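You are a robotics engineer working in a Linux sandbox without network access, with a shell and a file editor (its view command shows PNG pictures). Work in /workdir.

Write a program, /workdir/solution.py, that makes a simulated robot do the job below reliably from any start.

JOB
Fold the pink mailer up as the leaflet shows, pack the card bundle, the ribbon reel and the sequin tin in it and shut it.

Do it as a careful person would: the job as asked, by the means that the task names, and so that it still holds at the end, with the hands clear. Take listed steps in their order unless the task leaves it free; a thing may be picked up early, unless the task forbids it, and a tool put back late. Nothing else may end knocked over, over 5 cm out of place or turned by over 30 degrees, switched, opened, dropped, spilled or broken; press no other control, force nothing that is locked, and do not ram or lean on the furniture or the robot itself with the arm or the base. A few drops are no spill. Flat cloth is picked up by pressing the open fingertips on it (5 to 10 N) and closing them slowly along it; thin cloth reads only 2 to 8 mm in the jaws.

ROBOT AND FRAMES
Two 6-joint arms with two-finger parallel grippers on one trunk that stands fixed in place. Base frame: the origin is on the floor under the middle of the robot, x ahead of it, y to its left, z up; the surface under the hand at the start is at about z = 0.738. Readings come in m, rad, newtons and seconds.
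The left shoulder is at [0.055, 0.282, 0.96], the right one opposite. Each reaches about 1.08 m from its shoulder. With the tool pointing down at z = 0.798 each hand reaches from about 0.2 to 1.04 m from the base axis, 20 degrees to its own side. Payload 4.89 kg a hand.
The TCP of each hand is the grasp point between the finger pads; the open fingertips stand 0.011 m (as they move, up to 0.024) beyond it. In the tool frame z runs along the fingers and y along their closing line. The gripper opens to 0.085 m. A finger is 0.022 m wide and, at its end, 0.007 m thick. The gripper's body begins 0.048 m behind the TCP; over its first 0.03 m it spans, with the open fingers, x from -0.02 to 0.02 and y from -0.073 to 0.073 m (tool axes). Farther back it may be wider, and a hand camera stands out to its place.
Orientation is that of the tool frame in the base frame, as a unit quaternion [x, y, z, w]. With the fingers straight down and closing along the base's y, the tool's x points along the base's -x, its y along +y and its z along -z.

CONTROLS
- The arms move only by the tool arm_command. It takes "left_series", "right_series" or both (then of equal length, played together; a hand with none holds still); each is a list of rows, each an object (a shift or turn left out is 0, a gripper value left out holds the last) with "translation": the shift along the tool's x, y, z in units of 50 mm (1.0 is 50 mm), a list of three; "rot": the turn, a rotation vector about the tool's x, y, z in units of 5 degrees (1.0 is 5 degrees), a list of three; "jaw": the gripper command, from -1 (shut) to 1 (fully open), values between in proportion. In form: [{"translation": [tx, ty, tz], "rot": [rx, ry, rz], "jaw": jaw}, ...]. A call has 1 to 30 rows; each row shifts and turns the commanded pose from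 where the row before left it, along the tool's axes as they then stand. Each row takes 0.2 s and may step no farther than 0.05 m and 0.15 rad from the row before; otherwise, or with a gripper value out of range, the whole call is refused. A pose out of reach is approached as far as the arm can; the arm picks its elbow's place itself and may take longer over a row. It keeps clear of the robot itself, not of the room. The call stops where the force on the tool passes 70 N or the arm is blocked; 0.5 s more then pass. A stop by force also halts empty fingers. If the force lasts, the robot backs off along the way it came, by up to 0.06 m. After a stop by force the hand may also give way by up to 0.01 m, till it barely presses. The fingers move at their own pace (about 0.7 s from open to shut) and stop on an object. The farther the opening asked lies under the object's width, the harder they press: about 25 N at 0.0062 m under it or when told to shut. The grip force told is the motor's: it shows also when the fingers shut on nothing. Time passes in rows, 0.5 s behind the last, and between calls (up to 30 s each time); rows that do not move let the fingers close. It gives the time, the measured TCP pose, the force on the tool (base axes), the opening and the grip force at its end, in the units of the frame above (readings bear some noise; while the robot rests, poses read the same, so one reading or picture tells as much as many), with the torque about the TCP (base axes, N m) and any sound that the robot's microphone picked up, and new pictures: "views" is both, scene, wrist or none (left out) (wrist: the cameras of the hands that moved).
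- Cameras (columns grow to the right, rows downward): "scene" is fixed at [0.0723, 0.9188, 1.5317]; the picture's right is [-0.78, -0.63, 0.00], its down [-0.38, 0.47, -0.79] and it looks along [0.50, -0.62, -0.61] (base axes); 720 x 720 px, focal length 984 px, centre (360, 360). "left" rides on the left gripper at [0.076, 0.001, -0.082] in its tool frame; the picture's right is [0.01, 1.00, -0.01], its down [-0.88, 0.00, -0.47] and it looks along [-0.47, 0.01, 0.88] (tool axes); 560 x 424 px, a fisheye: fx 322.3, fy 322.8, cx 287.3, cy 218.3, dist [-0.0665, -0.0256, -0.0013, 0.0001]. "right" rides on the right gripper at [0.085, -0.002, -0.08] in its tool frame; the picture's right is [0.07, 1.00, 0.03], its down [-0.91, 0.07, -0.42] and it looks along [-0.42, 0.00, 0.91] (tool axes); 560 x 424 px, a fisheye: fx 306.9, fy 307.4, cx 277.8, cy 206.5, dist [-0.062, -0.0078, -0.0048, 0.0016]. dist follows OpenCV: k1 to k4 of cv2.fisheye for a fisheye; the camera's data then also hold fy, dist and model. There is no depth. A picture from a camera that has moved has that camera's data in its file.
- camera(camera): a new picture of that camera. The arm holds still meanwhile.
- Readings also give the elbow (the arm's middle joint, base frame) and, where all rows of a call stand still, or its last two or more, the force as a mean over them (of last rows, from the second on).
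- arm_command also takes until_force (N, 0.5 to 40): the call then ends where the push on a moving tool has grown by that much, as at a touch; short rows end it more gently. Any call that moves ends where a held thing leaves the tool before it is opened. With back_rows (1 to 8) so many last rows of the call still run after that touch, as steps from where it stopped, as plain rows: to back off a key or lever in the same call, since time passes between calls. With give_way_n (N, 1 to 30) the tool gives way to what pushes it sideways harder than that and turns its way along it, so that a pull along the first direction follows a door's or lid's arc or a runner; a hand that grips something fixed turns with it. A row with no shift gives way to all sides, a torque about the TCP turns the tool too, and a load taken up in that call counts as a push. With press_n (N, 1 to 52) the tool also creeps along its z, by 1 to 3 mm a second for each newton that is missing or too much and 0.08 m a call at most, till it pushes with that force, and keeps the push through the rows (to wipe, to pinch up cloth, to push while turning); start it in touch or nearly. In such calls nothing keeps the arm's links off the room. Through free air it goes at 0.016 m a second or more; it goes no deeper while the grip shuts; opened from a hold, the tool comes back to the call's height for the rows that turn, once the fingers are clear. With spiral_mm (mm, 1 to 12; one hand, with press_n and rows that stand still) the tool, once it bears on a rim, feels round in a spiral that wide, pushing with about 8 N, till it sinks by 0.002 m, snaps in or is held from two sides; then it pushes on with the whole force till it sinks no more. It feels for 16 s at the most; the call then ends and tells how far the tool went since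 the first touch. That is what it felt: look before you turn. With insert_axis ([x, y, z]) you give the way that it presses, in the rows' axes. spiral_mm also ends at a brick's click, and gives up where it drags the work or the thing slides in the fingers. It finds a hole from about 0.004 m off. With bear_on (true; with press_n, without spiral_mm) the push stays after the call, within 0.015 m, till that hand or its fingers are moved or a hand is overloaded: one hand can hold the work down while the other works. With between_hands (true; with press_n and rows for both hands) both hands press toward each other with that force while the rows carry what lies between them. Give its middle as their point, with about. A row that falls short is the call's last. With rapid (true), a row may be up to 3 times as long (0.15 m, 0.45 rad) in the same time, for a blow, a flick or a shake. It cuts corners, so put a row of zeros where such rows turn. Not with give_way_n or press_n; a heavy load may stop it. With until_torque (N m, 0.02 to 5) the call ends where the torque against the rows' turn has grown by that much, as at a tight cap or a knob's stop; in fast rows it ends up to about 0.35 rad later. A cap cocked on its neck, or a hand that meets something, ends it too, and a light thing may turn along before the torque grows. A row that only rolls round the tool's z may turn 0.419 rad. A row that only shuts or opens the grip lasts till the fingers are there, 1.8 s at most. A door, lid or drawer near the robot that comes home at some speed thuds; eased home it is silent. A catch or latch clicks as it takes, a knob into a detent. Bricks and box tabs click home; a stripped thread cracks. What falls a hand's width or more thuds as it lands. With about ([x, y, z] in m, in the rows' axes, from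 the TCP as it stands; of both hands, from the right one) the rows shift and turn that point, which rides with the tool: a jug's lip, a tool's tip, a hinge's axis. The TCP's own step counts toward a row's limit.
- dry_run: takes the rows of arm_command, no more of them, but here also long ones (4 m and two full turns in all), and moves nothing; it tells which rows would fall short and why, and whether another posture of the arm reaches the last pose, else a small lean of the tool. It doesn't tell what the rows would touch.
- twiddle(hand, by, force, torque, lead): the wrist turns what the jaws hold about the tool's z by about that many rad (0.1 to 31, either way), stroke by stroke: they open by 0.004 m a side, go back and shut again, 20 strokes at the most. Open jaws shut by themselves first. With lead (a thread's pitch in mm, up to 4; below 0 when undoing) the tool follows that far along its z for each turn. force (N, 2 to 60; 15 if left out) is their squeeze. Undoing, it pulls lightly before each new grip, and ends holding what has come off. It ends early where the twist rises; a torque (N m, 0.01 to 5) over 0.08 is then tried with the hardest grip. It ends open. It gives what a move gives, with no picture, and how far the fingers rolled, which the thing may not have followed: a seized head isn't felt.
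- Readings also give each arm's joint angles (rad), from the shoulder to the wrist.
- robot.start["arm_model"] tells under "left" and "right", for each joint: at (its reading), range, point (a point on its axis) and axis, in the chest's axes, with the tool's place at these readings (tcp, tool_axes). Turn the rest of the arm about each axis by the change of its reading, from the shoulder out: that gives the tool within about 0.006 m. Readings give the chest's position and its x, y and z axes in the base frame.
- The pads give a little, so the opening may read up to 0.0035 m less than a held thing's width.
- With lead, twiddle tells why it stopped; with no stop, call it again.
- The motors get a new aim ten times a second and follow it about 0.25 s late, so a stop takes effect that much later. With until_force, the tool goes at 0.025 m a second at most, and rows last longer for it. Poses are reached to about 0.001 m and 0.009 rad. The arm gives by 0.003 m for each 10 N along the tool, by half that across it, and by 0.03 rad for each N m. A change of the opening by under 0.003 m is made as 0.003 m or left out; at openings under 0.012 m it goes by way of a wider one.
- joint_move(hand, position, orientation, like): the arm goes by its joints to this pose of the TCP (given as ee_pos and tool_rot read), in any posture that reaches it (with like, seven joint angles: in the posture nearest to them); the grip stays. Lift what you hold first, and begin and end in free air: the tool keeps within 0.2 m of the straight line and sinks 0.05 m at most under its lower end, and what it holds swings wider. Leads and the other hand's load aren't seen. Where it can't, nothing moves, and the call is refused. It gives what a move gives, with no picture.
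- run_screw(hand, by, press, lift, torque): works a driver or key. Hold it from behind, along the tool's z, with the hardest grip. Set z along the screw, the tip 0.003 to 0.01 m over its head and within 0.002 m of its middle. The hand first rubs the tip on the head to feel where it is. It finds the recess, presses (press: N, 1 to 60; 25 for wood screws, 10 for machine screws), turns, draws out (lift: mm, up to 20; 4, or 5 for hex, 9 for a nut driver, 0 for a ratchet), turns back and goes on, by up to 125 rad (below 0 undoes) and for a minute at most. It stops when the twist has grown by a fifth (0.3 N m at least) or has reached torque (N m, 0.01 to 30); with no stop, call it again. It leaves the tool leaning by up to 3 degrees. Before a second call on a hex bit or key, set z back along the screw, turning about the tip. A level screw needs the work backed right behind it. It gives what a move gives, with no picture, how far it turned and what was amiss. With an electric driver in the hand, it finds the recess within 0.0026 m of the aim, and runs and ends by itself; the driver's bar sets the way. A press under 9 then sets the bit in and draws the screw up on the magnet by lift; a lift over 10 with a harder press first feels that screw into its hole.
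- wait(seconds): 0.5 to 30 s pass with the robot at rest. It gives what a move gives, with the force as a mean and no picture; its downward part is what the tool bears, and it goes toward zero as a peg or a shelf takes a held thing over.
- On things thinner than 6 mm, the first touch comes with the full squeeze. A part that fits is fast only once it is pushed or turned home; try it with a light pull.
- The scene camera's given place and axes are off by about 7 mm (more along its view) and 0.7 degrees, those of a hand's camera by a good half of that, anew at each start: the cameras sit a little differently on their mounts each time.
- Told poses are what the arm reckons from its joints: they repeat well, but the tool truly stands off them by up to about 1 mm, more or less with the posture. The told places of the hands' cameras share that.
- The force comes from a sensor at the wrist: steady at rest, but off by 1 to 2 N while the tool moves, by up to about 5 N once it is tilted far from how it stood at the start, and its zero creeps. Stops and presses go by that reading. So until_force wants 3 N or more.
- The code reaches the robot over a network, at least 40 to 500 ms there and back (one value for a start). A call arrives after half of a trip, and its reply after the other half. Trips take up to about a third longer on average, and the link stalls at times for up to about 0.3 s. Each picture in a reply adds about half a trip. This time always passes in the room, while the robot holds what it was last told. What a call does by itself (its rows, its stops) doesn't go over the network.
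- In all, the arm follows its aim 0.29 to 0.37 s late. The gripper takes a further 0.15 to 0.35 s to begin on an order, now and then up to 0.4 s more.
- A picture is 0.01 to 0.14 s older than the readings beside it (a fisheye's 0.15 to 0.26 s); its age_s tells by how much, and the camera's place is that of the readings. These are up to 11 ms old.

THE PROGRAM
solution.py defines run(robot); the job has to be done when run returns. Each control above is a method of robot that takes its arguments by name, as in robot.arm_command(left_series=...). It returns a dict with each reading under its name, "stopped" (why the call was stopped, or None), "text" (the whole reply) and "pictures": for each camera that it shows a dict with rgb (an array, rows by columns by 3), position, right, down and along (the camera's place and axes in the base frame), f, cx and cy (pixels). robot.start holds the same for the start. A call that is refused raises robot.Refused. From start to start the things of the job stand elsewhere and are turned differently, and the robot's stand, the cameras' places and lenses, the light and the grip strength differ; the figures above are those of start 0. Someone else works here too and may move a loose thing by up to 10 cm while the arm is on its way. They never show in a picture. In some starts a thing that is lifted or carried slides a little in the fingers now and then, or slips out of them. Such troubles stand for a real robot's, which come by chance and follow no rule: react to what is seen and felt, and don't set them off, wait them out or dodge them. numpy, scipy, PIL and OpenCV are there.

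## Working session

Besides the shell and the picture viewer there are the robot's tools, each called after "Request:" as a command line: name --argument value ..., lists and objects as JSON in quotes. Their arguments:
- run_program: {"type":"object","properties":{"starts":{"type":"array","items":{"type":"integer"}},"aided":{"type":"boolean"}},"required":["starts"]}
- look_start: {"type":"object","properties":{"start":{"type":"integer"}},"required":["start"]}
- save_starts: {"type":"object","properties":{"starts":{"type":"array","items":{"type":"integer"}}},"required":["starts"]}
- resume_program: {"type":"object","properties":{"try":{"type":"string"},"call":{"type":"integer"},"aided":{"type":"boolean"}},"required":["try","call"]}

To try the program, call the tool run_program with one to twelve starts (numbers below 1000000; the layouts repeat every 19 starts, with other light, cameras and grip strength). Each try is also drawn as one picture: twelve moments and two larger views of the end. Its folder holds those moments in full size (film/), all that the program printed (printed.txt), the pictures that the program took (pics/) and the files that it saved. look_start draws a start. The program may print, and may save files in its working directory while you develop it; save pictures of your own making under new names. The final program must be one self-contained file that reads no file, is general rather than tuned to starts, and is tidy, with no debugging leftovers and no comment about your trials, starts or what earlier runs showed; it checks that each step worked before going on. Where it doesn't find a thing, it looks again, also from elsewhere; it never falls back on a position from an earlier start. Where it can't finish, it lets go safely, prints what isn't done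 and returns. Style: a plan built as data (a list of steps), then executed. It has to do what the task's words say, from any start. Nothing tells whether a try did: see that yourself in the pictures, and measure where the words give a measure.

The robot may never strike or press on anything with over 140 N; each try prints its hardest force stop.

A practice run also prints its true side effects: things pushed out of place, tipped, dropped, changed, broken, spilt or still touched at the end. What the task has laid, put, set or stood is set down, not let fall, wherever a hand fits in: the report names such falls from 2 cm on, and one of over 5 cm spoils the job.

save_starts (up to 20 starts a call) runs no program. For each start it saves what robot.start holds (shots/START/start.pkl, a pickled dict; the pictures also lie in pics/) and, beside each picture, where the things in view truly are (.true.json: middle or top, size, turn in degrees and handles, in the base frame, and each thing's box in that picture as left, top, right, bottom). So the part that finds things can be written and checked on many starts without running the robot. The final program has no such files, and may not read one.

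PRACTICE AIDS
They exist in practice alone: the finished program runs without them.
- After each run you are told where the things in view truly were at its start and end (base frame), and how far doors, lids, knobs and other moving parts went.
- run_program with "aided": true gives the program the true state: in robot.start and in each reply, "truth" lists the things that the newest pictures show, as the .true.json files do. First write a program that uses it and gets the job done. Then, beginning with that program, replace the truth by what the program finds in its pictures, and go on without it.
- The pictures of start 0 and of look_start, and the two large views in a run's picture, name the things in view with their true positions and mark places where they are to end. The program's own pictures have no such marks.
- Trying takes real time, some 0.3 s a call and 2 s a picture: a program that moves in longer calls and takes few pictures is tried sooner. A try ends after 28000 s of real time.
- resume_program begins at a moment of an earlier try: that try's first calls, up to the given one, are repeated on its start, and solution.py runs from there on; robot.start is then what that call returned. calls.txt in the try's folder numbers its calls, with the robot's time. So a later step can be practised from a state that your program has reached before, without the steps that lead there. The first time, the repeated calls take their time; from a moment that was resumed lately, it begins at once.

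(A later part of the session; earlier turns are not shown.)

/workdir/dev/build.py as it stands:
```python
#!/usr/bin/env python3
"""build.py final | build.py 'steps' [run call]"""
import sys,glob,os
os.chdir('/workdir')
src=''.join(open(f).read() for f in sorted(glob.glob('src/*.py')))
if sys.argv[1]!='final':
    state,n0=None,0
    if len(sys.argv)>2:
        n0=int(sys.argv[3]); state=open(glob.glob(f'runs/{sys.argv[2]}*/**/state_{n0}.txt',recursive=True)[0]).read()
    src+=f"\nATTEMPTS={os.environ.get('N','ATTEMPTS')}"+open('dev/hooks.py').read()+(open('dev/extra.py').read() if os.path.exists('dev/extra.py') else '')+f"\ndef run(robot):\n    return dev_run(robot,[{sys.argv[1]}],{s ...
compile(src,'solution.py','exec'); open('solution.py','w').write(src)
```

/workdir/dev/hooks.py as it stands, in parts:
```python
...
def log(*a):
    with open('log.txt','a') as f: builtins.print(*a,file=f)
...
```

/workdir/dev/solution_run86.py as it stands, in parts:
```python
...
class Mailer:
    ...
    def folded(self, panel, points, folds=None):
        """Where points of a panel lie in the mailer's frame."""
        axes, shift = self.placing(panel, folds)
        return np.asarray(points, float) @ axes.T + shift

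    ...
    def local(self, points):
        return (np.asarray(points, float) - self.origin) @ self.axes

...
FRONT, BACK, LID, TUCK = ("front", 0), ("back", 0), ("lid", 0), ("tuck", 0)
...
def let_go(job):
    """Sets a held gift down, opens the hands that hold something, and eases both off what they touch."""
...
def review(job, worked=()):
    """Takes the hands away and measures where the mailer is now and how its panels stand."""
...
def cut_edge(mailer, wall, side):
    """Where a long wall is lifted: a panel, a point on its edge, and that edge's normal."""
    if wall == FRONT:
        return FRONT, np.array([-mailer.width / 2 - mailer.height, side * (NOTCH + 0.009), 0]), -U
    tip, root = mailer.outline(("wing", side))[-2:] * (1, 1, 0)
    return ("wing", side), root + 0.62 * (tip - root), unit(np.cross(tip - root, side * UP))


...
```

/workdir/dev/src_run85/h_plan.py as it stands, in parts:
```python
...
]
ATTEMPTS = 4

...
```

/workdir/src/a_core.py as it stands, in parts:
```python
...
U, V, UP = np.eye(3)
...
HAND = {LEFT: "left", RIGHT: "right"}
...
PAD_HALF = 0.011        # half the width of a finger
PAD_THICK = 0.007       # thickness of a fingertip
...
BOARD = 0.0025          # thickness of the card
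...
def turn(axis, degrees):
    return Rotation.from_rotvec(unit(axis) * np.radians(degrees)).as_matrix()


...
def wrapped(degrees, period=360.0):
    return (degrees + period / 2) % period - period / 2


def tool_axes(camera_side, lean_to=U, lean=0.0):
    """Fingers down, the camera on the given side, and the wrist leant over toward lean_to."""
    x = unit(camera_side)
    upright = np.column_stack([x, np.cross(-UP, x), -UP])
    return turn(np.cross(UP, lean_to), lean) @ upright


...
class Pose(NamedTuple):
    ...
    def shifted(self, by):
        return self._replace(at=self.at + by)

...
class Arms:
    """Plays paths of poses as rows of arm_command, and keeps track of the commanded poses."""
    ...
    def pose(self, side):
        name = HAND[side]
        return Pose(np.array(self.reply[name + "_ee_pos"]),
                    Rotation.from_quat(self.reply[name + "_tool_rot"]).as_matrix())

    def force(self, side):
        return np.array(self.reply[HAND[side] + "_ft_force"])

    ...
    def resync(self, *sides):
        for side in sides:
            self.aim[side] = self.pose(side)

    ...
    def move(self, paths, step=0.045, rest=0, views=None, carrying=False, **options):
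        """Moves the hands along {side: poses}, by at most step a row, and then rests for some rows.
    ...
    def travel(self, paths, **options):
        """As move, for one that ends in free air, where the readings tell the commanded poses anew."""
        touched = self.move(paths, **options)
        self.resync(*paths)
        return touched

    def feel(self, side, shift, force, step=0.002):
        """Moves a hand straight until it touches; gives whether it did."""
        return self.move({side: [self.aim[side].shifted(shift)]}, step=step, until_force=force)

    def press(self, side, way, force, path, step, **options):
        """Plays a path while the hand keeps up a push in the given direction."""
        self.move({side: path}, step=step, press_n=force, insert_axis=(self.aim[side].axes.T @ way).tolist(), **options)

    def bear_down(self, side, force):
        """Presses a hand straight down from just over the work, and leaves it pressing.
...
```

```bash
cd /workdir && sed -n 90,140p dev/hooks.py; cat > dev/extra.py <<'E'

def lift_variant(roll_at=(0,1.5,5.5),yaw_at=(4,7.5),yaws=(6,-2),b=0.0015):
    def f(mailer, side, angle):
        edge = cut_edge(mailer, FRONT, side)[1]
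        roll, yaw = np.interp(angle, roll_at, (0, 2, 16)), np.interp(angle, yaw_at, yaws)
        axes = turn(UP, side * yaw) @ tool_axes(-U, side * V, roll)
        bite = np.interp(angle, (1, 5), (0, b))
        return mailer.pose(mailer.folded(FRONT, edge + (bite, 0, 0), {FRONT: angle}) + axes @ (PAD_HALF, side * PAD_THICK, 0), axes)
    return f
VAR={'A':(lift_variant(),4),'B':(lift_variant(yaws=(6,-6)),4),'C':(lift_variant((0,1.2,4.8),(2.5,5.7),(5,-5)),4),'D':(lift_variant(),5)}
def sample(job,name,rowwise=False):
    arms, mailer, side = job.arms, job.mailer, -job.near; spy=arms.robot; holding,k=VAR[name]
    spot = [mailer.width / 2 - 0.037, -side * 0.01, BOARD + 0.01]
    hold=mailer.pose(spot, tool_axes(-side * V, -side * V, 27))
    outward=mailer.axes@-U
    angles=(np.linspace(0,1,22)**2*70)[:10]
    path=[holding(mailer,side,a) for a in angles]
    foot=path[0].shifted(outward*0.007)
    arms.travel({-side:[hold.shifted(UP*.1),hold],side:[foot.shifted(UP*0.046),foot.shifted(UP*0.006)]})
    arms.bear_down(-side, 41)
    foot = arms.aim[side] if arms.feel(side, -UP * 0.01, 3) else foot
    arms.press(side, -outward, k*mailer.length/mailer.height, [foot.shifted(-UP * 0.001)], 0.003, rest=10)
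    offset = foot.at - path[0].at
    def st():
        m=spy.T['']; d=mailer.local(m['centre'])*1000
        return f"F={spy.T['front wall']['now']:.1f} f={np.round(arms.force(side)@mailer.axes,1)} h={np.round(arms.force(-side)@mailer.axes)} box={d[0]:.1f},{d[1]:.1f},{wrapped(m['yaw']+90-mailer.yaw):.1f}"
    s0=st(); log('S0',name,s0,'off',np.round(offset@mailer.axes*1000,1))
    path=[p.shifted(offset) for p in path]
    try:
        if rowwise:
            for a,p in zip(angles[1:],path[1:]):
                arms.move({side:[p]},step=0.02); q=arms.pose(side)
                log(f'  row {a:.1f}',st(),'e',np.round((q.at-p.at)@mailer.axes*1000,1),'r',np.round(Rotation.from_matrix(q.axes@p.axes.T).as_rotvec(degrees=True)@mailer.axes,1))
        else: arms.move({side:path[1:]},step=0.02)
        log('RES',name,'row' if rowwise else '',st())
        arms.move({side:path[-2::-1]+[foot.shifted(outward*.004+UP*.002)]},step=0.02)
    except Failed as e:
        log('RES',name,'STOP',str(e)[:30]); let_go(job)
    arms.resync(*HAND); review(job)
def experiment(job):
    job.arms.robot.verbose=False
    for r in range(5):
        for n in 'ABCD': sample(job,n)
    sample(job,'A',True)
E
python3 dev/build.py '*P(0,4),Step("x",experiment)'
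```

```text
        for k,v in d.items(): setattr(job,k,thaw(v))
    ok=False
    try: ok=all(carry_out(job,step if isinstance(step,Step) else Step('x',step[0],step[1:])) for step in steps)
    except Exception: log('FAILED CRASH',_tb.format_exc())
    log('== end','DONE' if ok else 'GAVE UP',f"t={job.arms.reply['time']:.0f} real={_time.time()-t0:.0f} call={spy.n}",spy.joints(True),gift_log(job))
    return job
def save_state(job):
    spy=job.arms.robot; d={k:freeze(v) for k,v in vars(job).items() if k!='arms'}; d['T']=spy.T
    d['aim']={k:tuple(v) for k,v in job.arms.aim.items()}
    open(f'state_{spy.n}.txt','w').write(_b64.b64encode(_pickle.dumps(d)).decode())
def freeze(v):
    if isinstance(v,(Mailer,Gift,Camera)): return ('@',type(v).__name__,{k:freeze(x) for k,x in vars(v).items()})
    if isinstance(v,dict): return {k:freeze(x) for k,x in v.items()}
    if isinstance(v,list): return [freeze(x) for x in v]
    return v
def thaw(v):
    if isinstance(v,tuple) and len(v)==3 and isinstance(v[0],str) and v[0]=='@':
        o=object.__new__(globals()[v[1]]); vars(o).update({k:thaw(x) for k,x in v[2].items()}); return o
    if isinstance(v,dict): return {k:thaw(x) for k,x in v.items()}
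    if isinstance(v,list): return [thaw(x) for x in v]
    return v
```

Request:
run_program --starts '[237,254,255,228,164]' --aided true

```text
start 237: the program ran to its end; ended at 698 s after 222 calls; force stops 1, the hardest at 70 N; side effects: none; picture: runs/093_start237/film.png
truly, at the start (base frame, m): pink mailer middle [0.516, 0.183, 0.75], turned -123.0 degrees; card bundle middle [0.715, -0.134, 0.764], turned -173.0 degrees; pink mailer inside top [0.52, 0.181, 0.752], turned -123.0 degrees; ribbon reel middle [0.633, -0.157, 0.763], turned -31.0 degrees; sequin tin middle [0.554, -0.205, 0.762], turned 148.0 degrees; spray bottle middle [0.6, -0.451, 0.883], turned -71.0 degrees; gift board middle [0.654, -0.173, 0.752], turned -69.0 degrees; pink mailer front wall middle [0.439, 0.234, 0.75], turned to 0.0 degrees (shut 90.0, open 0.0); pink mailer left front ear middle [0.509, 0.339, 0.75], turned to -0.0 degrees (shut 90.0, open 0.0); pink mailer left outer wall middle [0.592, 0.299, 0.75], turned to -0.0 degrees (shut 90.0, open 0.0); mug middle [0.752, -0.367, 0.794], turned 167.0 degrees; pink mailer left wall top middle [0.614, 0.331, 0.75], turned to 0.0 degrees (shut 90.0, open 0.0); pink mailer back wall middle [0.594, 0.132, 0.75], turned to -0.0 degrees (shut 90.0, open 0.0); pink mailer left back ear middle [0.662, 0.238, 0.75], turned to 0.0 degrees (shut 90.0, open 0.0); pink mailer left inner wall middle [0.634, 0.363, 0.75], turned to 0.0 degrees (shut 90.0, open 0.0); pink mailer right front ear middle [0.37, 0.128, 0.75], turned to -0.0 degrees (shut 90.0, open 0.0)
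truly, at the end (base frame, m): pink mailer middle [0.602, 0.362, 0.75], turned -79.0 degrees; card bundle middle [0.715, -0.134, 0.764], turned -173.0 degrees; pink mailer inside top [0.606, 0.363, 0.752], turned -79.0 degrees; ribbon reel middle [0.633, -0.157, 0.763], turned -31.0 degrees; sequin tin middle [0.554, -0.205, 0.762], turned 148.0 degrees; pink mailer left lid wing middle [0.685, 0.499, 0.867], turned to 0.0 degrees (shut 90.0, open 0.0); pink mailer right lid wing middle [0.731, 0.266, 0.867], turned to 0.4 degrees (shut 90.0, open 0.0); pink mailer tuck flap middle [0.742, 0.389, 0.948], turned to -0.0 degrees (shut 90.0, open 0.0); pink mailer lid middle [0.708, 0.382, 0.867], turned to -0.3 degrees (shut 90.0, open 0.0); pink mailer left back ear middle [0.648, 0.499, 0.781], turned to -0.6 degrees (shut 90.0, open 0.0); pink mailer right back ear middle [0.697, 0.252, 0.781], turned to -0.6 degrees (shut 90.0, open 0.0); pink mailer left wall top middle [0.568, 0.536, 0.75], turned to 0.1 degrees (shut 90.0, open 0.0); pink mailer right wall top middle [0.636, 0.188, 0.75], turned to 0.0 degrees (shut 90.0, open 0.0); pink mailer right inner wall middle [0.644, 0.151, 0.75], turned to -0.0 degrees (shut 90.0, open 0.0); pink mailer left inner wall middle [0.561, 0.573, 0.75], turned to -0.0 degrees (shut 90.0, open 0.0); pink mailer left outer wall middle [0.576, 0.498, 0.75], turned to 0.0 degrees (shut 90.0, open 0.0)
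truly, parts that move: pink mailer front wall turns from 90 (shut) to 0 (open) degrees: 0 at the start, 0 to 11.1 on the way, -0 at the end; pink mailer left front ear turns from 90 (shut) to 0 (open) degrees: -0 at the start, -0 to -0 on the way, 0 at the end; pink mailer left outer wall turns from 90 (shut) to 0 (open) degrees: -0 at the start, -0 to 0.1 on the way, 0 at the end; pink mailer left wall top turns from 90 (shut) to 0 (open) degrees: 0 at the start, 0 to 0.1 on the way, 0.1 at the end; pink mailer back wall turns from 90 (shut) to 0 (open) degrees: -0 at the start, -0 to 134.7 on the way, 67.2 at the end; pink mailer left back ear turns from 90 (shut) to 0 (open) degrees: 0 at the start, -0.6 to 0 on the way, -0.6 at the end; pink mailer left inner wall turns from 90 (shut) to 0 (open) degrees: 0 at the start, 0 to 0 on the way, -0 at the end; pink mailer right front ear turns from 90 (shut) to 0 (open) degrees: -0 at the start, -0 to 0.4 on the way, 0.4 at the end

start 254: the program ran to its end; ended at 655 s after 214 calls; force stops 1, the hardest at 70 N; side effects: none; picture: runs/093_start254/film.png
truly, at the start (base frame, m): pink mailer middle [0.572, 0.375, 0.747], turned -79.0 degrees; card bundle middle [0.802, 0.029, 0.759], turned 18.0 degrees; pink mailer inside top [0.576, 0.375, 0.748], turned -79.0 degrees; ribbon reel middle [0.878, 0.078, 0.76], turned 160.0 degrees; sequin tin middle [0.944, 0.097, 0.759], turned 147.0 degrees; pink mailer front wall middle [0.478, 0.357, 0.747], turned to 0.0 degrees (shut 90.0, open 0.0); pink mailer left front ear middle [0.455, 0.484, 0.747], turned to -0.0 degrees (shut 90.0, open 0.0); pink mailer left outer wall middle [0.546, 0.511, 0.747], turned to 0.0 degrees (shut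 90.0, open 0.0); pink mailer back wall middle [0.666, 0.392, 0.747], turned to -0.0 degrees (shut 90.0, open 0.0); pink mailer right front ear middle [0.503, 0.23, 0.747], turned to -0.0 degrees (shut 90.0, open 0.0); pink mailer left wall top middle [0.539, 0.548, 0.747], turned to 0.0 degrees (shut 90.0, open 0.0); pink mailer right outer wall middle [0.598, 0.238, 0.747], turned to 0.0 degrees (shut 90.0, open 0.0); pink mailer left back ear middle [0.641, 0.519, 0.747], turned to 0.0 degrees (shut 90.0, open 0.0); pink mailer left inner wall middle [0.532, 0.584, 0.747], turned to 0.0 degrees (shut 90.0, open 0.0); pink mailer right wall top middle [0.605, 0.201, 0.747], turned to 0.0 degrees (shut 90.0, open 0.0); pink mailer right back ear middle [0.689, 0.265, 0.747], turned to 0.0 degrees (shut 90.0, open 0.0)
truly, at the end (base frame, m): pink mailer middle [0.586, 0.433, 0.747], turned -71.0 degrees; card bundle middle [0.802, 0.029, 0.759], turned 18.0 degrees; pink mailer inside top [0.59, 0.434, 0.748], turned -71.0 degrees; ribbon reel middle [0.878, 0.078, 0.76], turned 160.0 degrees; sequin tin middle [0.944, 0.097, 0.759], turned 147.0 degrees; pink mailer left lid wing middle [0.65, 0.581, 0.866], turned to 0.0 degrees (shut 90.0, open 0.0); pink mailer right lid wing middle [0.728, 0.356, 0.866], turned to -0.0 degrees (shut 90.0, open 0.0); pink mailer tuck flap middle [0.721, 0.48, 0.951], turned to -0.0 degrees (shut 90.0, open 0.0); pink mailer lid middle [0.689, 0.469, 0.866], turned to -0.1 degrees (shut 90.0, open 0.0); pink mailer left back ear middle [0.614, 0.579, 0.777], turned to -1.2 degrees (shut 90.0, open 0.0); pink mailer right back ear middle [0.699, 0.335, 0.777], turned to -1.2 degrees (shut 90.0, open 0.0); pink mailer left wall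 top middle [0.528, 0.6, 0.747], turned to 0.1 degrees (shut 90.0, open 0.0); pink mailer right wall top middle [0.644, 0.266, 0.747], turned to 0.0 degrees (shut 90.0, open 0.0); pink mailer left inner wall middle [0.516, 0.635, 0.747], turned to -0.0 degrees (shut 90.0, open 0.0); pink mailer right inner wall middle [0.656, 0.231, 0.747], turned to -0.0 degrees (shut 90.0, open 0.0); pink mailer left outer wall middle [0.541, 0.565, 0.747], turned to 0.0 degrees (shut 90.0, open 0.0)
truly, parts that move: pink mailer front wall turns from 90 (shut) to 0 (open) degrees: 0 at the start, 0 to 10.7 on the way, 0.2 at the end; pink mailer left front ear turns from 90 (shut) to 0 (open) degrees: -0 at the start, -0 to 1 on the way, 0.8 at the end; pink mailer left outer wall turns from 90 (shut) to 0 (open) degrees: 0 at the start, 0 to 0.4 on the way, 0 at the end; pink mailer back wall turns from 90 (shut) to 0 (open) degrees: -0 at the start, -0 to 135.5 on the way, 68.6 at the end; pink mailer right front ear turns from 90 (shut) to 0 (open) degrees: -0 at the start, -0 to -0 on the way, 0 at the end; pink mailer left wall top turns from 90 (shut) to 0 (open) degrees: 0 at the start, 0 to 0.1 on the way, 0.1 at the end; pink mailer right outer wall turns from 90 (shut) to 0 (open) degrees: 0 at the start, 0 to 0.1 on the way, 0 at the end; pink mailer left back ear turns from 90 (shut) to 0 (open) degrees: 0 at the start, -1.5 to 0 on the way, -1.2 at the end

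start 255: the program ran to its end; ended at 722 s after 215 calls; force stops 1, the hardest at 70 N; side effects: none; picture: runs/093_start255/film.png
truly, at the start (base frame, m): pink mailer middle [0.469, 0.07, 0.74], turned -79.0 degrees; card bundle middle [0.516, -0.324, 0.753], turned -117.0 degrees; pink mailer inside top [0.473, 0.071, 0.742], turned -79.0 degrees; ribbon reel middle [0.424, -0.329, 0.754], turned 4.0 degrees; sequin tin middle [0.338, -0.295, 0.754], turned -88.0 degrees; succulent middle [0.654, -0.473, 0.787], turned 73.0 degrees; pink mailer back wall middle [0.562, 0.087, 0.74], turned to -0.0 degrees (shut 90.0, open 0.0); mug middle [0.806, -0.366, 0.788], turned -77.0 degrees; pink mailer lid middle [0.653, 0.105, 0.74], turned to -0.0 degrees (shut 90.0, open 0.0); pink mailer left back ear middle [0.538, 0.205, 0.74], turned to 0.0 degrees (shut 90.0, open 0.0); pink mailer right back ear middle [0.583, -0.031, 0.74], turned to 0.0 degrees (shut 90.0, open 0.0); pink mailer left lid wing middle [0.632, 0.216, 0.74], turned to 0.0 degrees (shut 90.0, open 0.0); pink mailer right lid wing middle [0.674, -0.007, 0.74], turned to 0.0 degrees (shut 90.0, open 0.0); pink mailer left outer wall middle [0.444, 0.201, 0.74], turned to -0.0 degrees (shut 90.0, open 0.0); pink mailer right outer wall middle [0.494, -0.061, 0.74], turned to -0.0 degrees (shut 90.0, open 0.0); pink mailer front wall middle [0.377, 0.052, 0.74], turned to 0.0 degrees (shut 90.0, open 0.0)
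truly, at the end (base frame, m): pink mailer middle [0.49, 0.142, 0.74], turned -63.0 degrees; card bundle middle [0.516, -0.324, 0.753], turned -117.0 degrees; pink mailer inside top [0.494, 0.144, 0.742], turned -63.0 degrees; ribbon reel middle [0.424, -0.329, 0.754], turned 4.0 degrees; sequin tin middle [0.338, -0.295, 0.754], turned -88.0 degrees; pink mailer right lid wing middle [0.637, 0.09, 0.86], turned to 0.9 degrees (shut 90.0, open 0.0); pink mailer left lid wing middle [0.533, 0.291, 0.86], turned to -0.0 degrees (shut 90.0, open 0.0); pink mailer tuck flap middle [0.615, 0.206, 0.942], turned to -0.0 degrees (shut 90.0, open 0.0); pink mailer lid middle [0.585, 0.191, 0.86], turned to -0.4 degrees (shut 90.0, open 0.0); pink mailer right back ear middle [0.609, 0.068, 0.773], turned to -1.0 degrees (shut 90.0, open 0.0); pink mailer left back ear middle [0.499, 0.281, 0.773], turned to -1.0 degrees (shut 90.0, open 0.0); pink mailer right wall top middle [0.57, -0.012, 0.74], turned to 0.0 degrees (shut 90.0, open 0.0); pink mailer left wall top middle [0.411, 0.296, 0.74], turned to 0.1 degrees (shut 90.0, open 0.0); pink mailer right inner wall middle [0.588, -0.046, 0.74], turned to -0.0 degrees (shut 90.0, open 0.0); pink mailer left inner wall middle [0.393, 0.33, 0.74], turned to -0.0 degrees (shut 90.0, open 0.0); pink mailer right outer wall middle [0.552, 0.023, 0.74], turned to -0.0 degrees (shut 90.0, open 0.0)
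truly, parts that move: pink mailer back wall turns from 90 (shut) to 0 (open) degrees: -0 at the start, -0 to 135.1 on the way, 68.2 at the end; pink mailer lid turns from 90 (shut) to 0 (open) degrees: -0 at the start, -1 to 8.9 on the way, -0.4 at the end; pink mailer left back ear turns from 90 (shut) to 0 (open) degrees: 0 at the start, -1.1 to 0 on the way, -1 at the end; pink mailer right back ear turns from 90 (shut) to 0 (open) degrees: 0 at the start, -1.1 to 0 on the way, -1 at the end; pink mailer left lid wing turns from 90 (shut) to 0 (open) degrees: 0 at the start, 0 to 0 on the way, -0 at the end; pink mailer right lid wing turns from 90 (shut) to 0 (open) degrees: 0 at the start, -0.2 to 8.6 on the way, 0.9 at the end; pink mailer left outer wall turns from 90 (shut) to 0 (open) degrees: -0 at the start, -0 to 0.1 on the way, -0 at the end; pink mailer right outer wall turns from 90 (shut) to 0 (open) degrees: -0 at the start, -0 to 0.6 on the way, -0 at the end

start 228: the program ran to its end; ended at 652 s after 208 calls; force stops 2, the hardest at 70 N; side effects: none; picture: runs/093_start228/film.png
truly, at the start (base frame, m): pink mailer middle [0.604, 0.19, 0.739], turned -88.0 degrees; card bundle middle [0.778, -0.031, 0.751], turned 53.0 degrees; pink mailer inside top [0.609, 0.19, 0.741], turned -88.0 degrees; ribbon reel middle [0.815, -0.127, 0.751], turned 34.0 degrees; sequin tin middle [0.805, -0.198, 0.752], turned -122.0 degrees; mug middle [0.685, -0.416, 0.789], turned -142.0 degrees; pink mailer left back ear middle [0.694, 0.32, 0.739], turned to 0.0 degrees (shut 90.0, open 0.0); pink mailer back wall middle [0.7, 0.193, 0.739], turned to -0.0 degrees (shut 90.0, open 0.0); pink mailer left lid wing middle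 [0.789, 0.31, 0.739], turned to 0.0 degrees (shut 90.0, open 0.0); pink mailer left outer wall middle [0.599, 0.323, 0.739], turned to 0.0 degrees (shut 90.0, open 0.0); pink mailer lid middle [0.793, 0.196, 0.739], turned to -0.0 degrees (shut 90.0, open 0.0); pink mailer left wall top middle [0.598, 0.358, 0.739], turned to 0.0 degrees (shut 90.0, open 0.0); pink mailer left inner wall middle [0.597, 0.392, 0.739], turned to 0.0 degrees (shut 90.0, open 0.0); gift board middle [0.798, -0.107, 0.74], turned 12.0 degrees; pink mailer right inner wall middle [0.611, -0.012, 0.739], turned to 0.0 degrees (shut 90.0, open 0.0); pink mailer left front ear middle [0.506, 0.313, 0.739], turned to -0.0 degrees (shut 90.0, open 0.0)
truly, at the end (base frame, m): pink mailer middle [0.594, 0.256, 0.739], turned -73.0 degrees; card bundle middle [0.778, -0.031, 0.751], turned 53.0 degrees; pink mailer inside top [0.599, 0.257, 0.741], turned -73.0 degrees; ribbon reel middle [0.815, -0.127, 0.751], turned 34.0 degrees; sequin tin middle [0.805, -0.198, 0.752], turned -122.0 degrees; pink mailer left lid wing middle [0.667, 0.396, 0.856], turned to 0.8 degrees (shut 90.0, open 0.0); pink mailer right lid wing middle [0.733, 0.179, 0.856], turned to -0.0 degrees (shut 90.0, open 0.0); pink mailer tuck flap middle [0.732, 0.297, 0.939], turned to -0.0 degrees (shut 90.0, open 0.0); pink mailer lid middle [0.7, 0.287, 0.856], turned to -0.4 degrees (shut 90.0, open 0.0); pink mailer right back ear middle [0.703, 0.156, 0.767], turned to -1.2 degrees (shut 90.0, open 0.0); pink mailer left back ear middle [0.63, 0.399, 0.767], turned to -1.2 degrees (shut 90.0, open 0.0); pink mailer right wall top middle [0.643, 0.095, 0.739], turned to 0.0 degrees (shut 90.0, open 0.0); pink mailer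 right inner wall middle [0.653, 0.062, 0.739], turned to -0.0 degrees (shut 90.0, open 0.0); pink mailer left wall top middle [0.546, 0.417, 0.739], turned to 0.0 degrees (shut 90.0, open 0.0); pink mailer left inner wall middle [0.536, 0.449, 0.739], turned to -0.0 degrees (shut 90.0, open 0.0); pink mailer right outer wall middle [0.633, 0.128, 0.739], turned to 0.1 degrees (shut 90.0, open 0.0)
truly, parts that move: pink mailer left back ear turns from 90 (shut) to 0 (open) degrees: 0 at the start, -1.6 to 0 on the way, -1.2 at the end; pink mailer back wall turns from 90 (shut) to 0 (open) degrees: -0 at the start, -0 to 135.5 on the way, 68.7 at the end; pink mailer left lid wing turns from 90 (shut) to 0 (open) degrees: 0 at the start, -0.1 to 6.9 on the way, 0.8 at the end; pink mailer left outer wall turns from 90 (shut) to 0 (open) degrees: 0 at the start, 0 to 0.6 on the way, 0 at the end; pink mailer lid turns from 90 (shut) to 0 (open) degrees: -0 at the start, -1.3 to 9.8 on the way, -0.4 at the end; pink mailer left wall top turns from 90 (shut) to 0 (open) degrees: 0 at the start, 0 to 0 on the way, 0 at the end; pink mailer left inner wall turns from 90 (shut) to 0 (open) degrees: 0 at the start, 0 to 0 on the way, -0 at the end; pink mailer right inner wall turns from 90 (shut) to 0 (open) degrees: 0 at the start, 0 to 0 on the way, -0 at the end

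start 164: the program ran to its end; ended at 725 s after 217 calls; force stops 2, the hardest at 70 N; side effects: none; picture: runs/093_start164/film.png
truly, at the start (base frame, m): pink mailer middle [0.573, 0.204, 0.737], turned -77.0 degrees; card bundle middle [0.732, -0.002, 0.75], turned 84.0 degrees; pink mailer inside top [0.577, 0.205, 0.739], turned -77.0 degrees; ribbon reel middle [0.771, -0.108, 0.75], turned 51.0 degrees; sequin tin middle [0.8, -0.171, 0.751], turned 123.0 degrees; pink mailer left back ear middle [0.634, 0.35, 0.737], turned to 0.0 degrees (shut 90.0, open 0.0); pink mailer left outer wall middle [0.542, 0.339, 0.737], turned to -0.0 degrees (shut 90.0, open 0.0); pink mailer left wall top middle [0.533, 0.375, 0.737], turned to 0.0 degrees (shut 90.0, open 0.0); pink mailer left inner wall middle [0.525, 0.411, 0.737], turned to 0.0 degrees (shut 90.0, open 0.0); pink mailer right inner wall middle [0.621, -0.003, 0.737], turned to 0.0 degrees (shut 90.0, open 0.0); pink mailer left lid wing middle [0.727, 0.361, 0.737], turned to 0.0 degrees (shut 90.0, open 0.0); pink mailer left front ear middle [0.454, 0.308, 0.737], turned to -0.0 degrees (shut 90.0, open 0.0); pink mailer back wall middle [0.664, 0.225, 0.737], turned to -0.0 degrees (shut 90.0, open 0.0); pink mailer right wall top middle [0.613, 0.032, 0.737], turned to 0.0 degrees (shut 90.0, open 0.0); pink mailer right front ear middle [0.512, 0.058, 0.737], turned to -0.0 degrees (shut 90.0, open 0.0); pink mailer right outer wall middle [0.605, 0.068, 0.737], turned to -0.0 degrees (shut 90.0, open 0.0)
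truly, at the end (base frame, m): pink mailer middle [0.56, 0.265, 0.737], turned -73.0 degrees; card bundle middle [0.739, -0.002, 0.75], turned 82.0 degrees; pink mailer inside top [0.564, 0.266, 0.739], turned -73.0 degrees; ribbon reel middle [0.775, -0.108, 0.75], turned 49.0 degrees; sequin tin middle [0.802, -0.172, 0.751], turned 121.0 degrees; pink mailer right lid wing middle [0.696, 0.183, 0.855], turned to -0.0 degrees (shut 90.0, open 0.0); pink mailer left lid wing middle [0.625, 0.41, 0.855], turned to 0.7 degrees (shut 90.0, open 0.0); pink mailer tuck flap middle [0.692, 0.306, 0.937], turned to -0.0 degrees (shut 90.0, open 0.0); pink mailer lid middle [0.661, 0.296, 0.855], turned to -0.5 degrees (shut 90.0, open 0.0); pink mailer right back ear middle [0.667, 0.164, 0.768], turned to -1.2 degrees (shut 90.0, open 0.0); pink mailer left back ear middle [0.591, 0.409, 0.768], turned to -1.2 degrees (shut 90.0, open 0.0); pink mailer right wall top middle [0.613, 0.097, 0.738], turned to 0.1 degrees (shut 90.0, open 0.0); pink mailer left wall top middle [0.508, 0.433, 0.738], turned to 0.1 degrees (shut 90.0, open 0.0); pink mailer right inner wall middle [0.623, 0.062, 0.738], turned to 0.0 degrees (shut 90.0, open 0.0); pink mailer left inner wall middle [0.497, 0.468, 0.738], turned to -0.0 degrees (shut 90.0, open 0.0); pink mailer right outer wall middle [0.602, 0.132, 0.738], turned to 0.0 degrees (shut 90.0, open 0.0)
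truly, parts that move: pink mailer left back ear turns from 90 (shut) to 0 (open) degrees: 0 at the start, -2.3 to 0 on the way, -1.2 at the end; pink mailer left outer wall turns from 90 (shut) to 0 (open) degrees: -0 at the start, -0 to 0.7 on the way, 0 at the end; pink mailer left wall top turns from 90 (shut) to 0 (open) degrees: 0 at the start, 0 to 0.1 on the way, 0.1 at the end; pink mailer left inner wall turns from 90 (shut) to 0 (open) degrees: 0 at the start, 0 to 0 on the way, -0 at the end; pink mailer right inner wall turns from 90 (shut) to 0 (open) degrees: 0 at the start, 0 to 0 on the way, 0 at the end; pink mailer left lid wing turns from 90 (shut) to 0 (open) degrees: 0 at the start, 0 to 8.5 on the way, 0.7 at the end; pink mailer left front ear turns from 90 (shut) to 0 (open) degrees: -0 at the start, -0 to 0.7 on the way, 0.6 at the end; pink mailer back wall turns from 90 (shut) to 0 (open) degrees: -0 at the start, -0 to 136.1 on the way, 69.1 at the end
```

```bash
cd /workdir && for d in runs/093_*; do echo "# $d"; for v in A B C D; do echo "$v: $(grep -E "^RES $v" $d/log.txt | sed -E 's/^RES . +//; s/ h=.*//; s/f=\[ *(-?[0-9.]+).*/(\1)/' | tr '\n' ' ')"; done; done; grep -E "^  row" runs/093_start237/log.txt runs/093_start255/log.txt -h
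```

```text
# runs/093_start164
A: F=9.6 (-15.5) F=8.9 (-13.4) F=8.9 (-14.1) F=9.6 (-15.6) F=9.9 (-13.4) row F=9.7 (-15.3) 
B: F=8.8 (-12.6) F=8.8 (-14.6) F=9.5 (-15.2) F=9.5 (-17.1) F=9.2 (-15.6) 
C: F=8.8 (-15.) F=8.9 (-13.5) F=8.9 (-13.9) F=9.1 (-16.9) STOP stopped in row 8 (left hand):  
D: F=8.9 (-15.) F=9.0 (-13.1) STOP stopped in row 4 (left hand):  F=10.0 (-16.9) F=9.9 (-14.) 
# runs/093_start228
A: F=8.7 (-13.9) F=9.2 (-13.6) F=9.5 (-13.4) F=8.5 (-13.6) F=9.0 (-15.5) STOP stopped in row 2 (left hand):  
B: F=8.5 (-12.9) F=8.7 (-17.1) F=8.7 (-13.8) F=8.8 (-15.9) F=9.0 (-15.6) 
C: F=8.9 (-14.7) F=8.4 (-15.7) F=7.7 (-15.8) F=8.7 (-14.6) F=8.6 (-14.1) 
D: F=9.0 (-14.2) STOP stopped in row 7 (left hand):  F=8.2 (-16.5) F=9.3 (-16.4) F=8.5 (-14.6) 
# runs/093_start237
A: F=9.5 (-14.7) STOP stopped in row 9 (left hand):  F=8.4 (-11.6) F=8.3 (-12.8) F=8.9 (-14.9) row F=8.8 (-12.6) 
B: F=8.0 (-12.2) F=11.1 (-14.6) F=9.0 (-14.9) F=9.1 (-11.9) F=8.5 (-14.8) 
C: F=9.2 (-14.6) F=9.6 (-12.3) F=8.8 (-13.7) F=8.8 (-14.5) F=8.5 (-14.6) 
D: F=9.6 (-16.4) F=9.6 (-13.9) F=8.9 (-14.1) F=8.1 (-13.5) F=9.4 (-14.3) 
# runs/093_start254
A: F=9.9 (-15.3) F=9.4 (-13.8) F=10.7 (-16.2) F=8.8 (-14.8) F=8.6 (-14.1) row F=9.1 (-14.4) 
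B: F=8.4 (-15.2) F=8.8 (-15.3) F=9.8 (-14.7) F=9.1 (-14.7) F=8.6 (-16.8) 
C: F=8.7 (-17.4) F=9.8 (-15.2) F=9.3 (-15.3) F=8.1 (-13.6) F=8.0 (-14.9) 
D: F=9.2 (-16.2) STOP stopped in row 8 (left hand):  F=9.1 (-15.5) F=8.9 (-16.6) F=9.0 (-13.1) 
# runs/093_start255
A: F=9.3 (-12.9) F=9.6 (-12.7) F=9.2 (-13.) F=9.6 (-12.4) F=10.0 (-10.4) row F=9.8 (-11.2) 
B: F=9.0 (-13.) F=9.4 (-10.2) F=9.4 (-13.3) F=9.2 (-12.5) F=9.6 (-12.7) 
C: F=8.9 (-12.6) F=9.5 (-12.4) F=9.6 (-13.8) F=8.9 (-10.6) STOP stopped in row 10 (left hand): 
D: F=9.2 (-12.7) F=9.4 (-13.2) F=9.3 (-11.6) F=9.5 (-12.5) F=9.7 (-13.9) 
  row 0.2 F=0.2 f=[-10.5  -2.1   3.6] h=[-1. -1. 40.] box=0.6,1.2,0.5 e [10.  -0.1 -0.3] r [0.1 0.4 0.1]
  row 0.6 F=0.2 f=[-10.2  -2.1   2. ] h=[-1. -1. 40.] box=0.6,1.2,0.5 e [10.2  0.1 -0.7] r [-0.5  0.5  0.1]
  row 1.4 F=0.4 f=[-10.4  -0.4   0.7] h=[-1. -2. 40.] box=0.6,1.2,0.5 e [10.  -0.1 -1.3] r [-0.   0.4  0.3]
  row 2.5 F=0.7 f=[-10.9   0.7   1. ] h=[-1. -1. 39.] box=0.6,1.2,0.5 e [ 9.8  0.1 -1.9] r [0.1 0.6 0.1]
  row 4.0 F=1.7 f=[-10.   -0.5   0.6] h=[-0. -1. 40.] box=1.5,1.0,0.5 e [ 9.7  0.  -2.2] r [-0.2  0.5  0.5]
  row 5.7 F=3.0 f=[-13.6  -1.6   0. ] h=[ 1.  0. 39.] box=1.5,1.0,0.5 e [ 8.9  0.1 -2.2] r [-0.1  0.8  0.2]
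  row 7.8 F=4.7 f=[-14.   -0.7   0.7] h=[ 2.  0. 40.] box=1.5,1.0,0.5 e [ 8.3  0.1 -2.2] r [0.  0.9 0.4]
  row 10.2 F=6.2 f=[-12.   -0.6  -0.8] h=[ 1. -0. 41.] box=2.5,0.8,0.5 e [ 9.4 -0.1 -2.4] r [-0.1  0.9  0.4]
  row 12.9 F=8.8 f=[-12.6  -0.9  -0.2] h=[ 1. -0. 41.] box=2.5,0.8,0.5 e [ 9.2 -0.  -2.3] r [-0.1  0.9  0.2]
  row 0.2 F=0.0 f=[-7.6  1.4  0.6] h=[ 1.  0. 42.] box=-0.5,-0.3,-0.1 e [ 7.9  0.1 -0.2] r [-0.1  0.4  0.1]
  row 0.6 F=0.1 f=[-6.3  1.8  1.2] h=[ 1.  0. 42.] box=-0.5,-0.3,-0.1 e [ 7.8  0.2 -0.6] r [-0.3  0.2  0.3]
  row 1.4 F=0.3 f=[-6.2 -1.8 -0.2] h=[ 1.  1. 42.] box=-0.5,-0.3,-0.1 e [ 7.6 -0.1 -1.4] r [-0.1  0.3  0.1]
  row 2.5 F=1.2 f=[-8.4  0.8  0.3] h=[ 1.  0. 41.] box=-0.5,-0.3,-0.1 e [ 7.5  0.  -1.2] r [-0.1  0.5  0.3]
  row 4.0 F=2.2 f=[-7.7  0.  -0.7] h=[ 2.  3. 39.] box=-0.5,-0.3,-0.1 e [ 7.2  0.  -1.2] r [-0.1  0.5  0.2]
  row 5.7 F=3.0 f=[-9.8 -1.4 -1.3] h=[ 2.  3. 39.] box=-0.5,-0.3,-0.1 e [ 6.3 -0.4 -2. ] r [0.  0.4 0.2]
  row 7.8 F=5.0 f=[-10.4  -2.2  -0.9] h=[ 1.  3. 42.] box=-0.5,-0.3,-0.1 e [ 6.1 -0.4 -1.7] r [0.1 0.7 0. ]
  row 10.2 F=6.9 f=[-11.   -3.1  -1.8] h=[ 2.  3. 42.] box=-0.5,-0.3,-0.1 e [ 6.1 -0.1 -2.4] r [ 0.1  0.8 -0.1]
  row 12.9 F=9.8 f=[-11.2  -2.9  -1. ] h=[ 2.  3. 42.] box=-0.5,-0.3,-0.1 e [ 5.9 -0.2 -2.2] r [ 0.1  0.8 -0.1]
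```

```bash
cd /workdir; mv dev/extra.py dev/extra_run93.py; sed -i 's/^ATTEMPTS = 4/ATTEMPTS = 6/' src/h_plan.py; grep -n "ATTEMPTS" src/*.py; grep -A22 "def bear_down" src/a_core.py; ls runs/092_start237 | grep state_6; cat > dev/extra.py <<'E'

_press=Arms.press; _once=[1]
def rubbing_press(self,side,way,force,path,step,**o):
    _press(self,side,way,force,path,step,**o)
    if _once and o.get('bear_on'):
        _once.pop(); z=self.pose(side).at[2]
        for i in range(14):
            self.resync(side)
            _press(self,side,way,force,[self.aim[side].shifted(V*0.004*(-1)**i)],step,**o)
            log('rub',round((self.pose(side).at[2]-z)*1000,1))
            if z-self.pose(side).at[2]>0.018: break
Arms.press=rubbing_press
E
python3 dev/build.py '*P(5,11)' 092_start237 68
```

```text
src/h_plan.py:37:ATTEMPTS = 6
src/h_plan.py:60:    for _ in range(ATTEMPTS):
    def bear_down(self, side, force):
        """Presses a hand straight down from just over the work, and leaves it pressing.

        Shut fingers are eased sideways till they bear straight. Open ones are not, as rubbing makes them curl.
        """
        idle, over, path = self.force(side), self.pose(side), []
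        for _ in range(4):
            self.press(side, -UP, force, path, 0.002, rest=4, bear_on=True)
            self.resync(side)
            if over.at[2] - self.pose(side).at[2] > 0.018:
                self.travel({side: [over]}, step=0.01)
                raise Failed("the holding hand sank too far")
            felt = self.force(side) - idle
            sideways = felt * [1, 1, 0] * (self.opening(side) < 0.01)
            if felt[2] > 0.7 * force and np.linalg.norm(sideways) < 0.1 * force:
                return
            path = [self.aim[side].shifted(sideways * self.GIVE)]
        if felt[2] < 0.7 * force:
            raise Failed("the holding hand found nothing to press on")

    def set_jaws(self, side, opening):
        self.move({side: [self.aim[side].opened(opening)]})

state_68.txt
```

Request:
resume_program --try "092_start237" --call 68 --aided true

```text
start 237: the program ran to its end; ended at 573 s after 115 calls; force stops 0; side effects: none; picture: runs/094_start237/film.png
truly, at the start (base frame, m): pink mailer middle [0.516, 0.183, 0.75], turned -123.0 degrees; card bundle middle [0.715, -0.134, 0.764], turned -173.0 degrees; pink mailer inside top [0.52, 0.181, 0.752], turned -123.0 degrees; ribbon reel middle [0.633, -0.157, 0.763], turned -31.0 degrees; sequin tin middle [0.554, -0.205, 0.762], turned 148.0 degrees; spray bottle middle [0.6, -0.451, 0.883], turned -71.0 degrees; gift board middle [0.654, -0.173, 0.752], turned -69.0 degrees; pink mailer front wall middle [0.439, 0.234, 0.75], turned to 0.0 degrees (shut 90.0, open 0.0); pink mailer left front ear middle [0.509, 0.339, 0.75], turned to -0.0 degrees (shut 90.0, open 0.0); pink mailer left outer wall middle [0.592, 0.299, 0.75], turned to -0.0 degrees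 (shut 90.0, open 0.0); mug middle [0.752, -0.367, 0.794], turned 167.0 degrees; pink mailer left wall top middle [0.614, 0.331, 0.75], turned to 0.0 degrees (shut 90.0, open 0.0); pink mailer back wall middle [0.594, 0.132, 0.75], turned to -0.0 degrees (shut 90.0, open 0.0); pink mailer left back ear middle [0.662, 0.238, 0.75], turned to 0.0 degrees (shut 90.0, open 0.0); pink mailer left inner wall middle [0.634, 0.363, 0.75], turned to 0.0 degrees (shut 90.0, open 0.0); pink mailer right front ear middle [0.37, 0.128, 0.75], turned to -0.0 degrees (shut 90.0, open 0.0)
truly, at the end (base frame, m): pink mailer middle [0.61, 0.308, 0.75], turned -89.0 degrees; card bundle middle [0.715, -0.134, 0.764], turned -173.0 degrees; pink mailer inside top [0.614, 0.308, 0.752], turned -89.0 degrees; ribbon reel middle [0.633, -0.157, 0.763], turned -31.0 degrees; sequin tin middle [0.554, -0.205, 0.762], turned 148.0 degrees; pink mailer left lid wing middle [0.669, 0.428, 0.877], turned to -0.7 degrees (shut 90.0, open 0.0); pink mailer right lid wing middle [0.673, 0.191, 0.877], turned to 0.3 degrees (shut 90.0, open 0.0); pink mailer tuck flap middle [0.673, 0.31, 0.965], turned to -0.0 degrees (shut 90.0, open 0.0); pink mailer right wall top middle [0.612, 0.208, 0.82], turned to 92.4 degrees (shut 90.0, open 0.0); pink mailer left wall top middle [0.609, 0.409, 0.821], turned to 90.8 degrees (shut 90.0, open 0.0); pink mailer lid middle [0.671, 0.31, 0.877], turned to -0.2 degrees (shut 90.0, open 0.0); pink mailer right outer wall middle [0.612, 0.205, 0.786], turned to 89.6 degrees (shut 90.0, open 0.0); pink mailer left outer wall middle [0.609, 0.412, 0.786], turned to 89.6 degrees (shut 90.0, open 0.0); pink mailer right front ear middle [0.58, 0.208, 0.784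], turned to 89.5 degrees (shut 90.0, open 0.0); pink mailer left front ear middle [0.576, 0.408, 0.784], turned to 89.5 degrees (shut 90.0, open 0.0); pink mailer left inner wall middle [0.609, 0.405, 0.786], turned to 88.7 degrees (shut 90.0, open 0.0)
truly, parts that move: pink mailer front wall turns from 90 (shut) to 0 (open) degrees: 0 at the start, 0 to 116 on the way, 86.5 at the end; pink mailer left front ear turns from 90 (shut) to 0 (open) degrees: -0 at the start, -0 to 152.4 on the way, 89.5 at the end; pink mailer left outer wall turns from 90 (shut) to 0 (open) degrees: -0 at the start, -0 to 93.8 on the way, 89.6 at the end; pink mailer left wall top turns from 90 (shut) to 0 (open) degrees: 0 at the start, 0 to 99.3 on the way, 90.8 at the end; pink mailer back wall turns from 90 (shut) to 0 (open) degrees: -0 at the start, -0 to 135.1 on the way, 86.9 at the end; pink mailer left back ear turns from 90 (shut) to 0 (open) degrees: 0 at the start, -1.1 to 156 on the way, 89.5 at the end; pink mailer left inner wall turns from 90 (shut) to 0 (open) degrees: 0 at the start, 0 to 109.1 on the way, 88.7 at the end; pink mailer right front ear turns from 90 (shut) to 0 (open) degrees: -0 at the start, -0 to 157.8 on the way, 89.5 at the end
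```

```bash
cd /workdir && dev/l 237 | cut -c1-150 | awk 'NR<60 || /^==|FAILED|TROUBLE|seen|click/'
```

```text
/workdir/runs/094_start237
== fold_ears 1 t=264 call=68 F=68 B=68 Lbe=-1 Rbe=-1 |box(1,0,2) y0 t0 
69 approach:2 l; r o60.4; 
70 approach:6 l; r o60.4; 
71 fold_ears:5 r F(-3,-3,27) e(1,-0,-6) o61.6; 
72 fold_ears:5 r F(-4,-10,29) e(0,-2,-1) o62.8; 
rub -0.9
73 fold_ears:5 r F(-2,3,29) e(-0,4,0) o62.4; 
rub -0.8
74 fold_ears:5 r F(-3,-10,31) e(0,-4,-0) o63.1; 
rub -1.1
75 fold_ears:5 r F(-2,2,30) e(-0,4,0) o62.4; 
rub -0.8
76 fold_ears:5 r F(-4,-9,31) e(0,-4,-0) o63.1; 
rub -1.1
77 fold_ears:5 r F(-2,3,30) e(-0,4,0) o62.4; 
rub -0.8
78 fold_ears:5 r F(-4,-10,30) e(1,-4,-0) o62.8; 
rub -1.0
79 fold_ears:5 r F(-4,-0,30) e(-0,4,0) o62.4; 
rub -0.8
80 fold_ears:5 r F(-4,-10,31) e(0,-4,-0) o63.1; 
rub -1.1
81 fold_ears:5 r F(-2,2,29) e(-0,4,0) o62.4; 
rub -0.8
82 fold_ears:5 r F(-4,-10,30) e(0,-4,-0) o63.1; 
rub -1.1
83 fold_ears:5 r F(-3,1,30) e(-0,4,0) o62.4; 
rub -0.9
84 fold_ears:5 r F(-3,-9,30) e(0,-4,-0) o62.8; 
rub -1.1
85 fold_ears:5 r F(-2,3,30) e(-0,4,0) o62.4; 
rub -0.8
86 fold_ears:9 l e(-1,2,0); [r F(-3,0,30)] 
87 fold_ears:10 l; B=62 Lbe=156
88 fold_ears:11 l; r F(-3,0,30) o62.8; 
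89 fold_ears:12 l; Lbe=89
90 fold_ears:14 l; 
91 fold_ears:9 l; 
92 fold_ears:10 l; F=59 Lfe=152
93 fold_ears:11 l; r F(-3,0,30) o62.8; 
94 fold_ears:12 l; Lfe=86
95 fold_ears:14 l; 
96 withdraw:7 l e(-0,65,-140); r e(22,124,-207) o58.8; |box(-0,-2,2) y0 t0 LEFT-TOOL
97 withdraw:7 l o85.2; r o85.2; 
  seen 471 left back ear=87/89 left front ear=86/86
== fold_ears -1 t=334 call=97 F=57 B=62 Lfe=86 Lbe=89 Rbe=-1 |box(0,1,2) y0 t0 
98 approach:2 l o60.4; r; 
99 approach:6 l o60.4; r; 
100 fold_ears:5 l F(-2,-2,25) e(0,0,-8) o61.6; 
101 fold_ears:9 [l F(-4,-2,30)] r; Rbe=2
102 fold_ears:10 r; B=60 Rbe=156
103 fold_ears:11 l F(-2,-3,29) o62.4; r; 
104 fold_ears:12 r; Rbe=90
105 fold_ears:14 r; 
106 fold_ears:9 r; 
107 fold_ears:10 r; Rfe=158
108 fold_ears:11 l F(-3,-3,29) o62.4; r; 
109 fold_ears:12 r; Rfe=91
  seen 503 right back ear=90/90 right front ear=93/91
== raise_side_wall 1 t=380 call=112 F=56 B=60 Lfe=86 Lbe=89 Rfe=91 Rbe=90 |box(1,0,2) y0 t0 
  seen 410 left outer wall=51/49
== raise_side_wall -1 t=412 call=122 F=68 B=61 Lfe=86 Lbe=89 Lo=49 Lt=1 Li=1 Rfe=91 Rbe=90 |box(1,1,2) y0 t0 
  seen 443 right back ear=90/96 right outer wall=50/49
== roll_side_wall -1 t=442 call=132 F=68 B=61 Lfe=86 Lbe=89 Lo=49 Lt=1 Li=1 Rfe=91 Rbe=96 Ro=49 Rt=1 Ri=1 |box(1,1,2) y-0 t0 
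158 lock_tabs:18 r F(0,-0,2) e(-0,1,12); Rt=81 heard: click, click touch
  seen 438 right outer wall=89/90
== roll_side_wall 1 t=516 call=161 F=87 B=87 Lfe=82 Lbe=82 Lo=42 Lt=1 Li=1 Rfe=90 Rbe=90 Ro=90 Rt=94 Ri=86 |box(1,1,2) y-0 t0 
174 lock_tabs:7 l o9.2; F=88 B=88 heard: click, click
  seen 467 left outer wall=91/90
== end DONE t=573 real=524 call=183 F=89 B=89 Lfe=90 Lbe=90 Lo=90 Lt=91 Li=89 Rfe=90 Rbe=90 Ro=90 Rt=92 Ri=87 |box(-0,0,2) y-0 t0 
```

```bash
cd /workdir && sed -i 's/shifted(V\*0.004\*(-1)\*\*i)/shifted((U+V)*-(0.0025+0.0004*i)*(-1)**i)/' dev/extra.py && python3 dev/build.py '*P(5,11)' 092_start237 68
```

```text
(no output)
```

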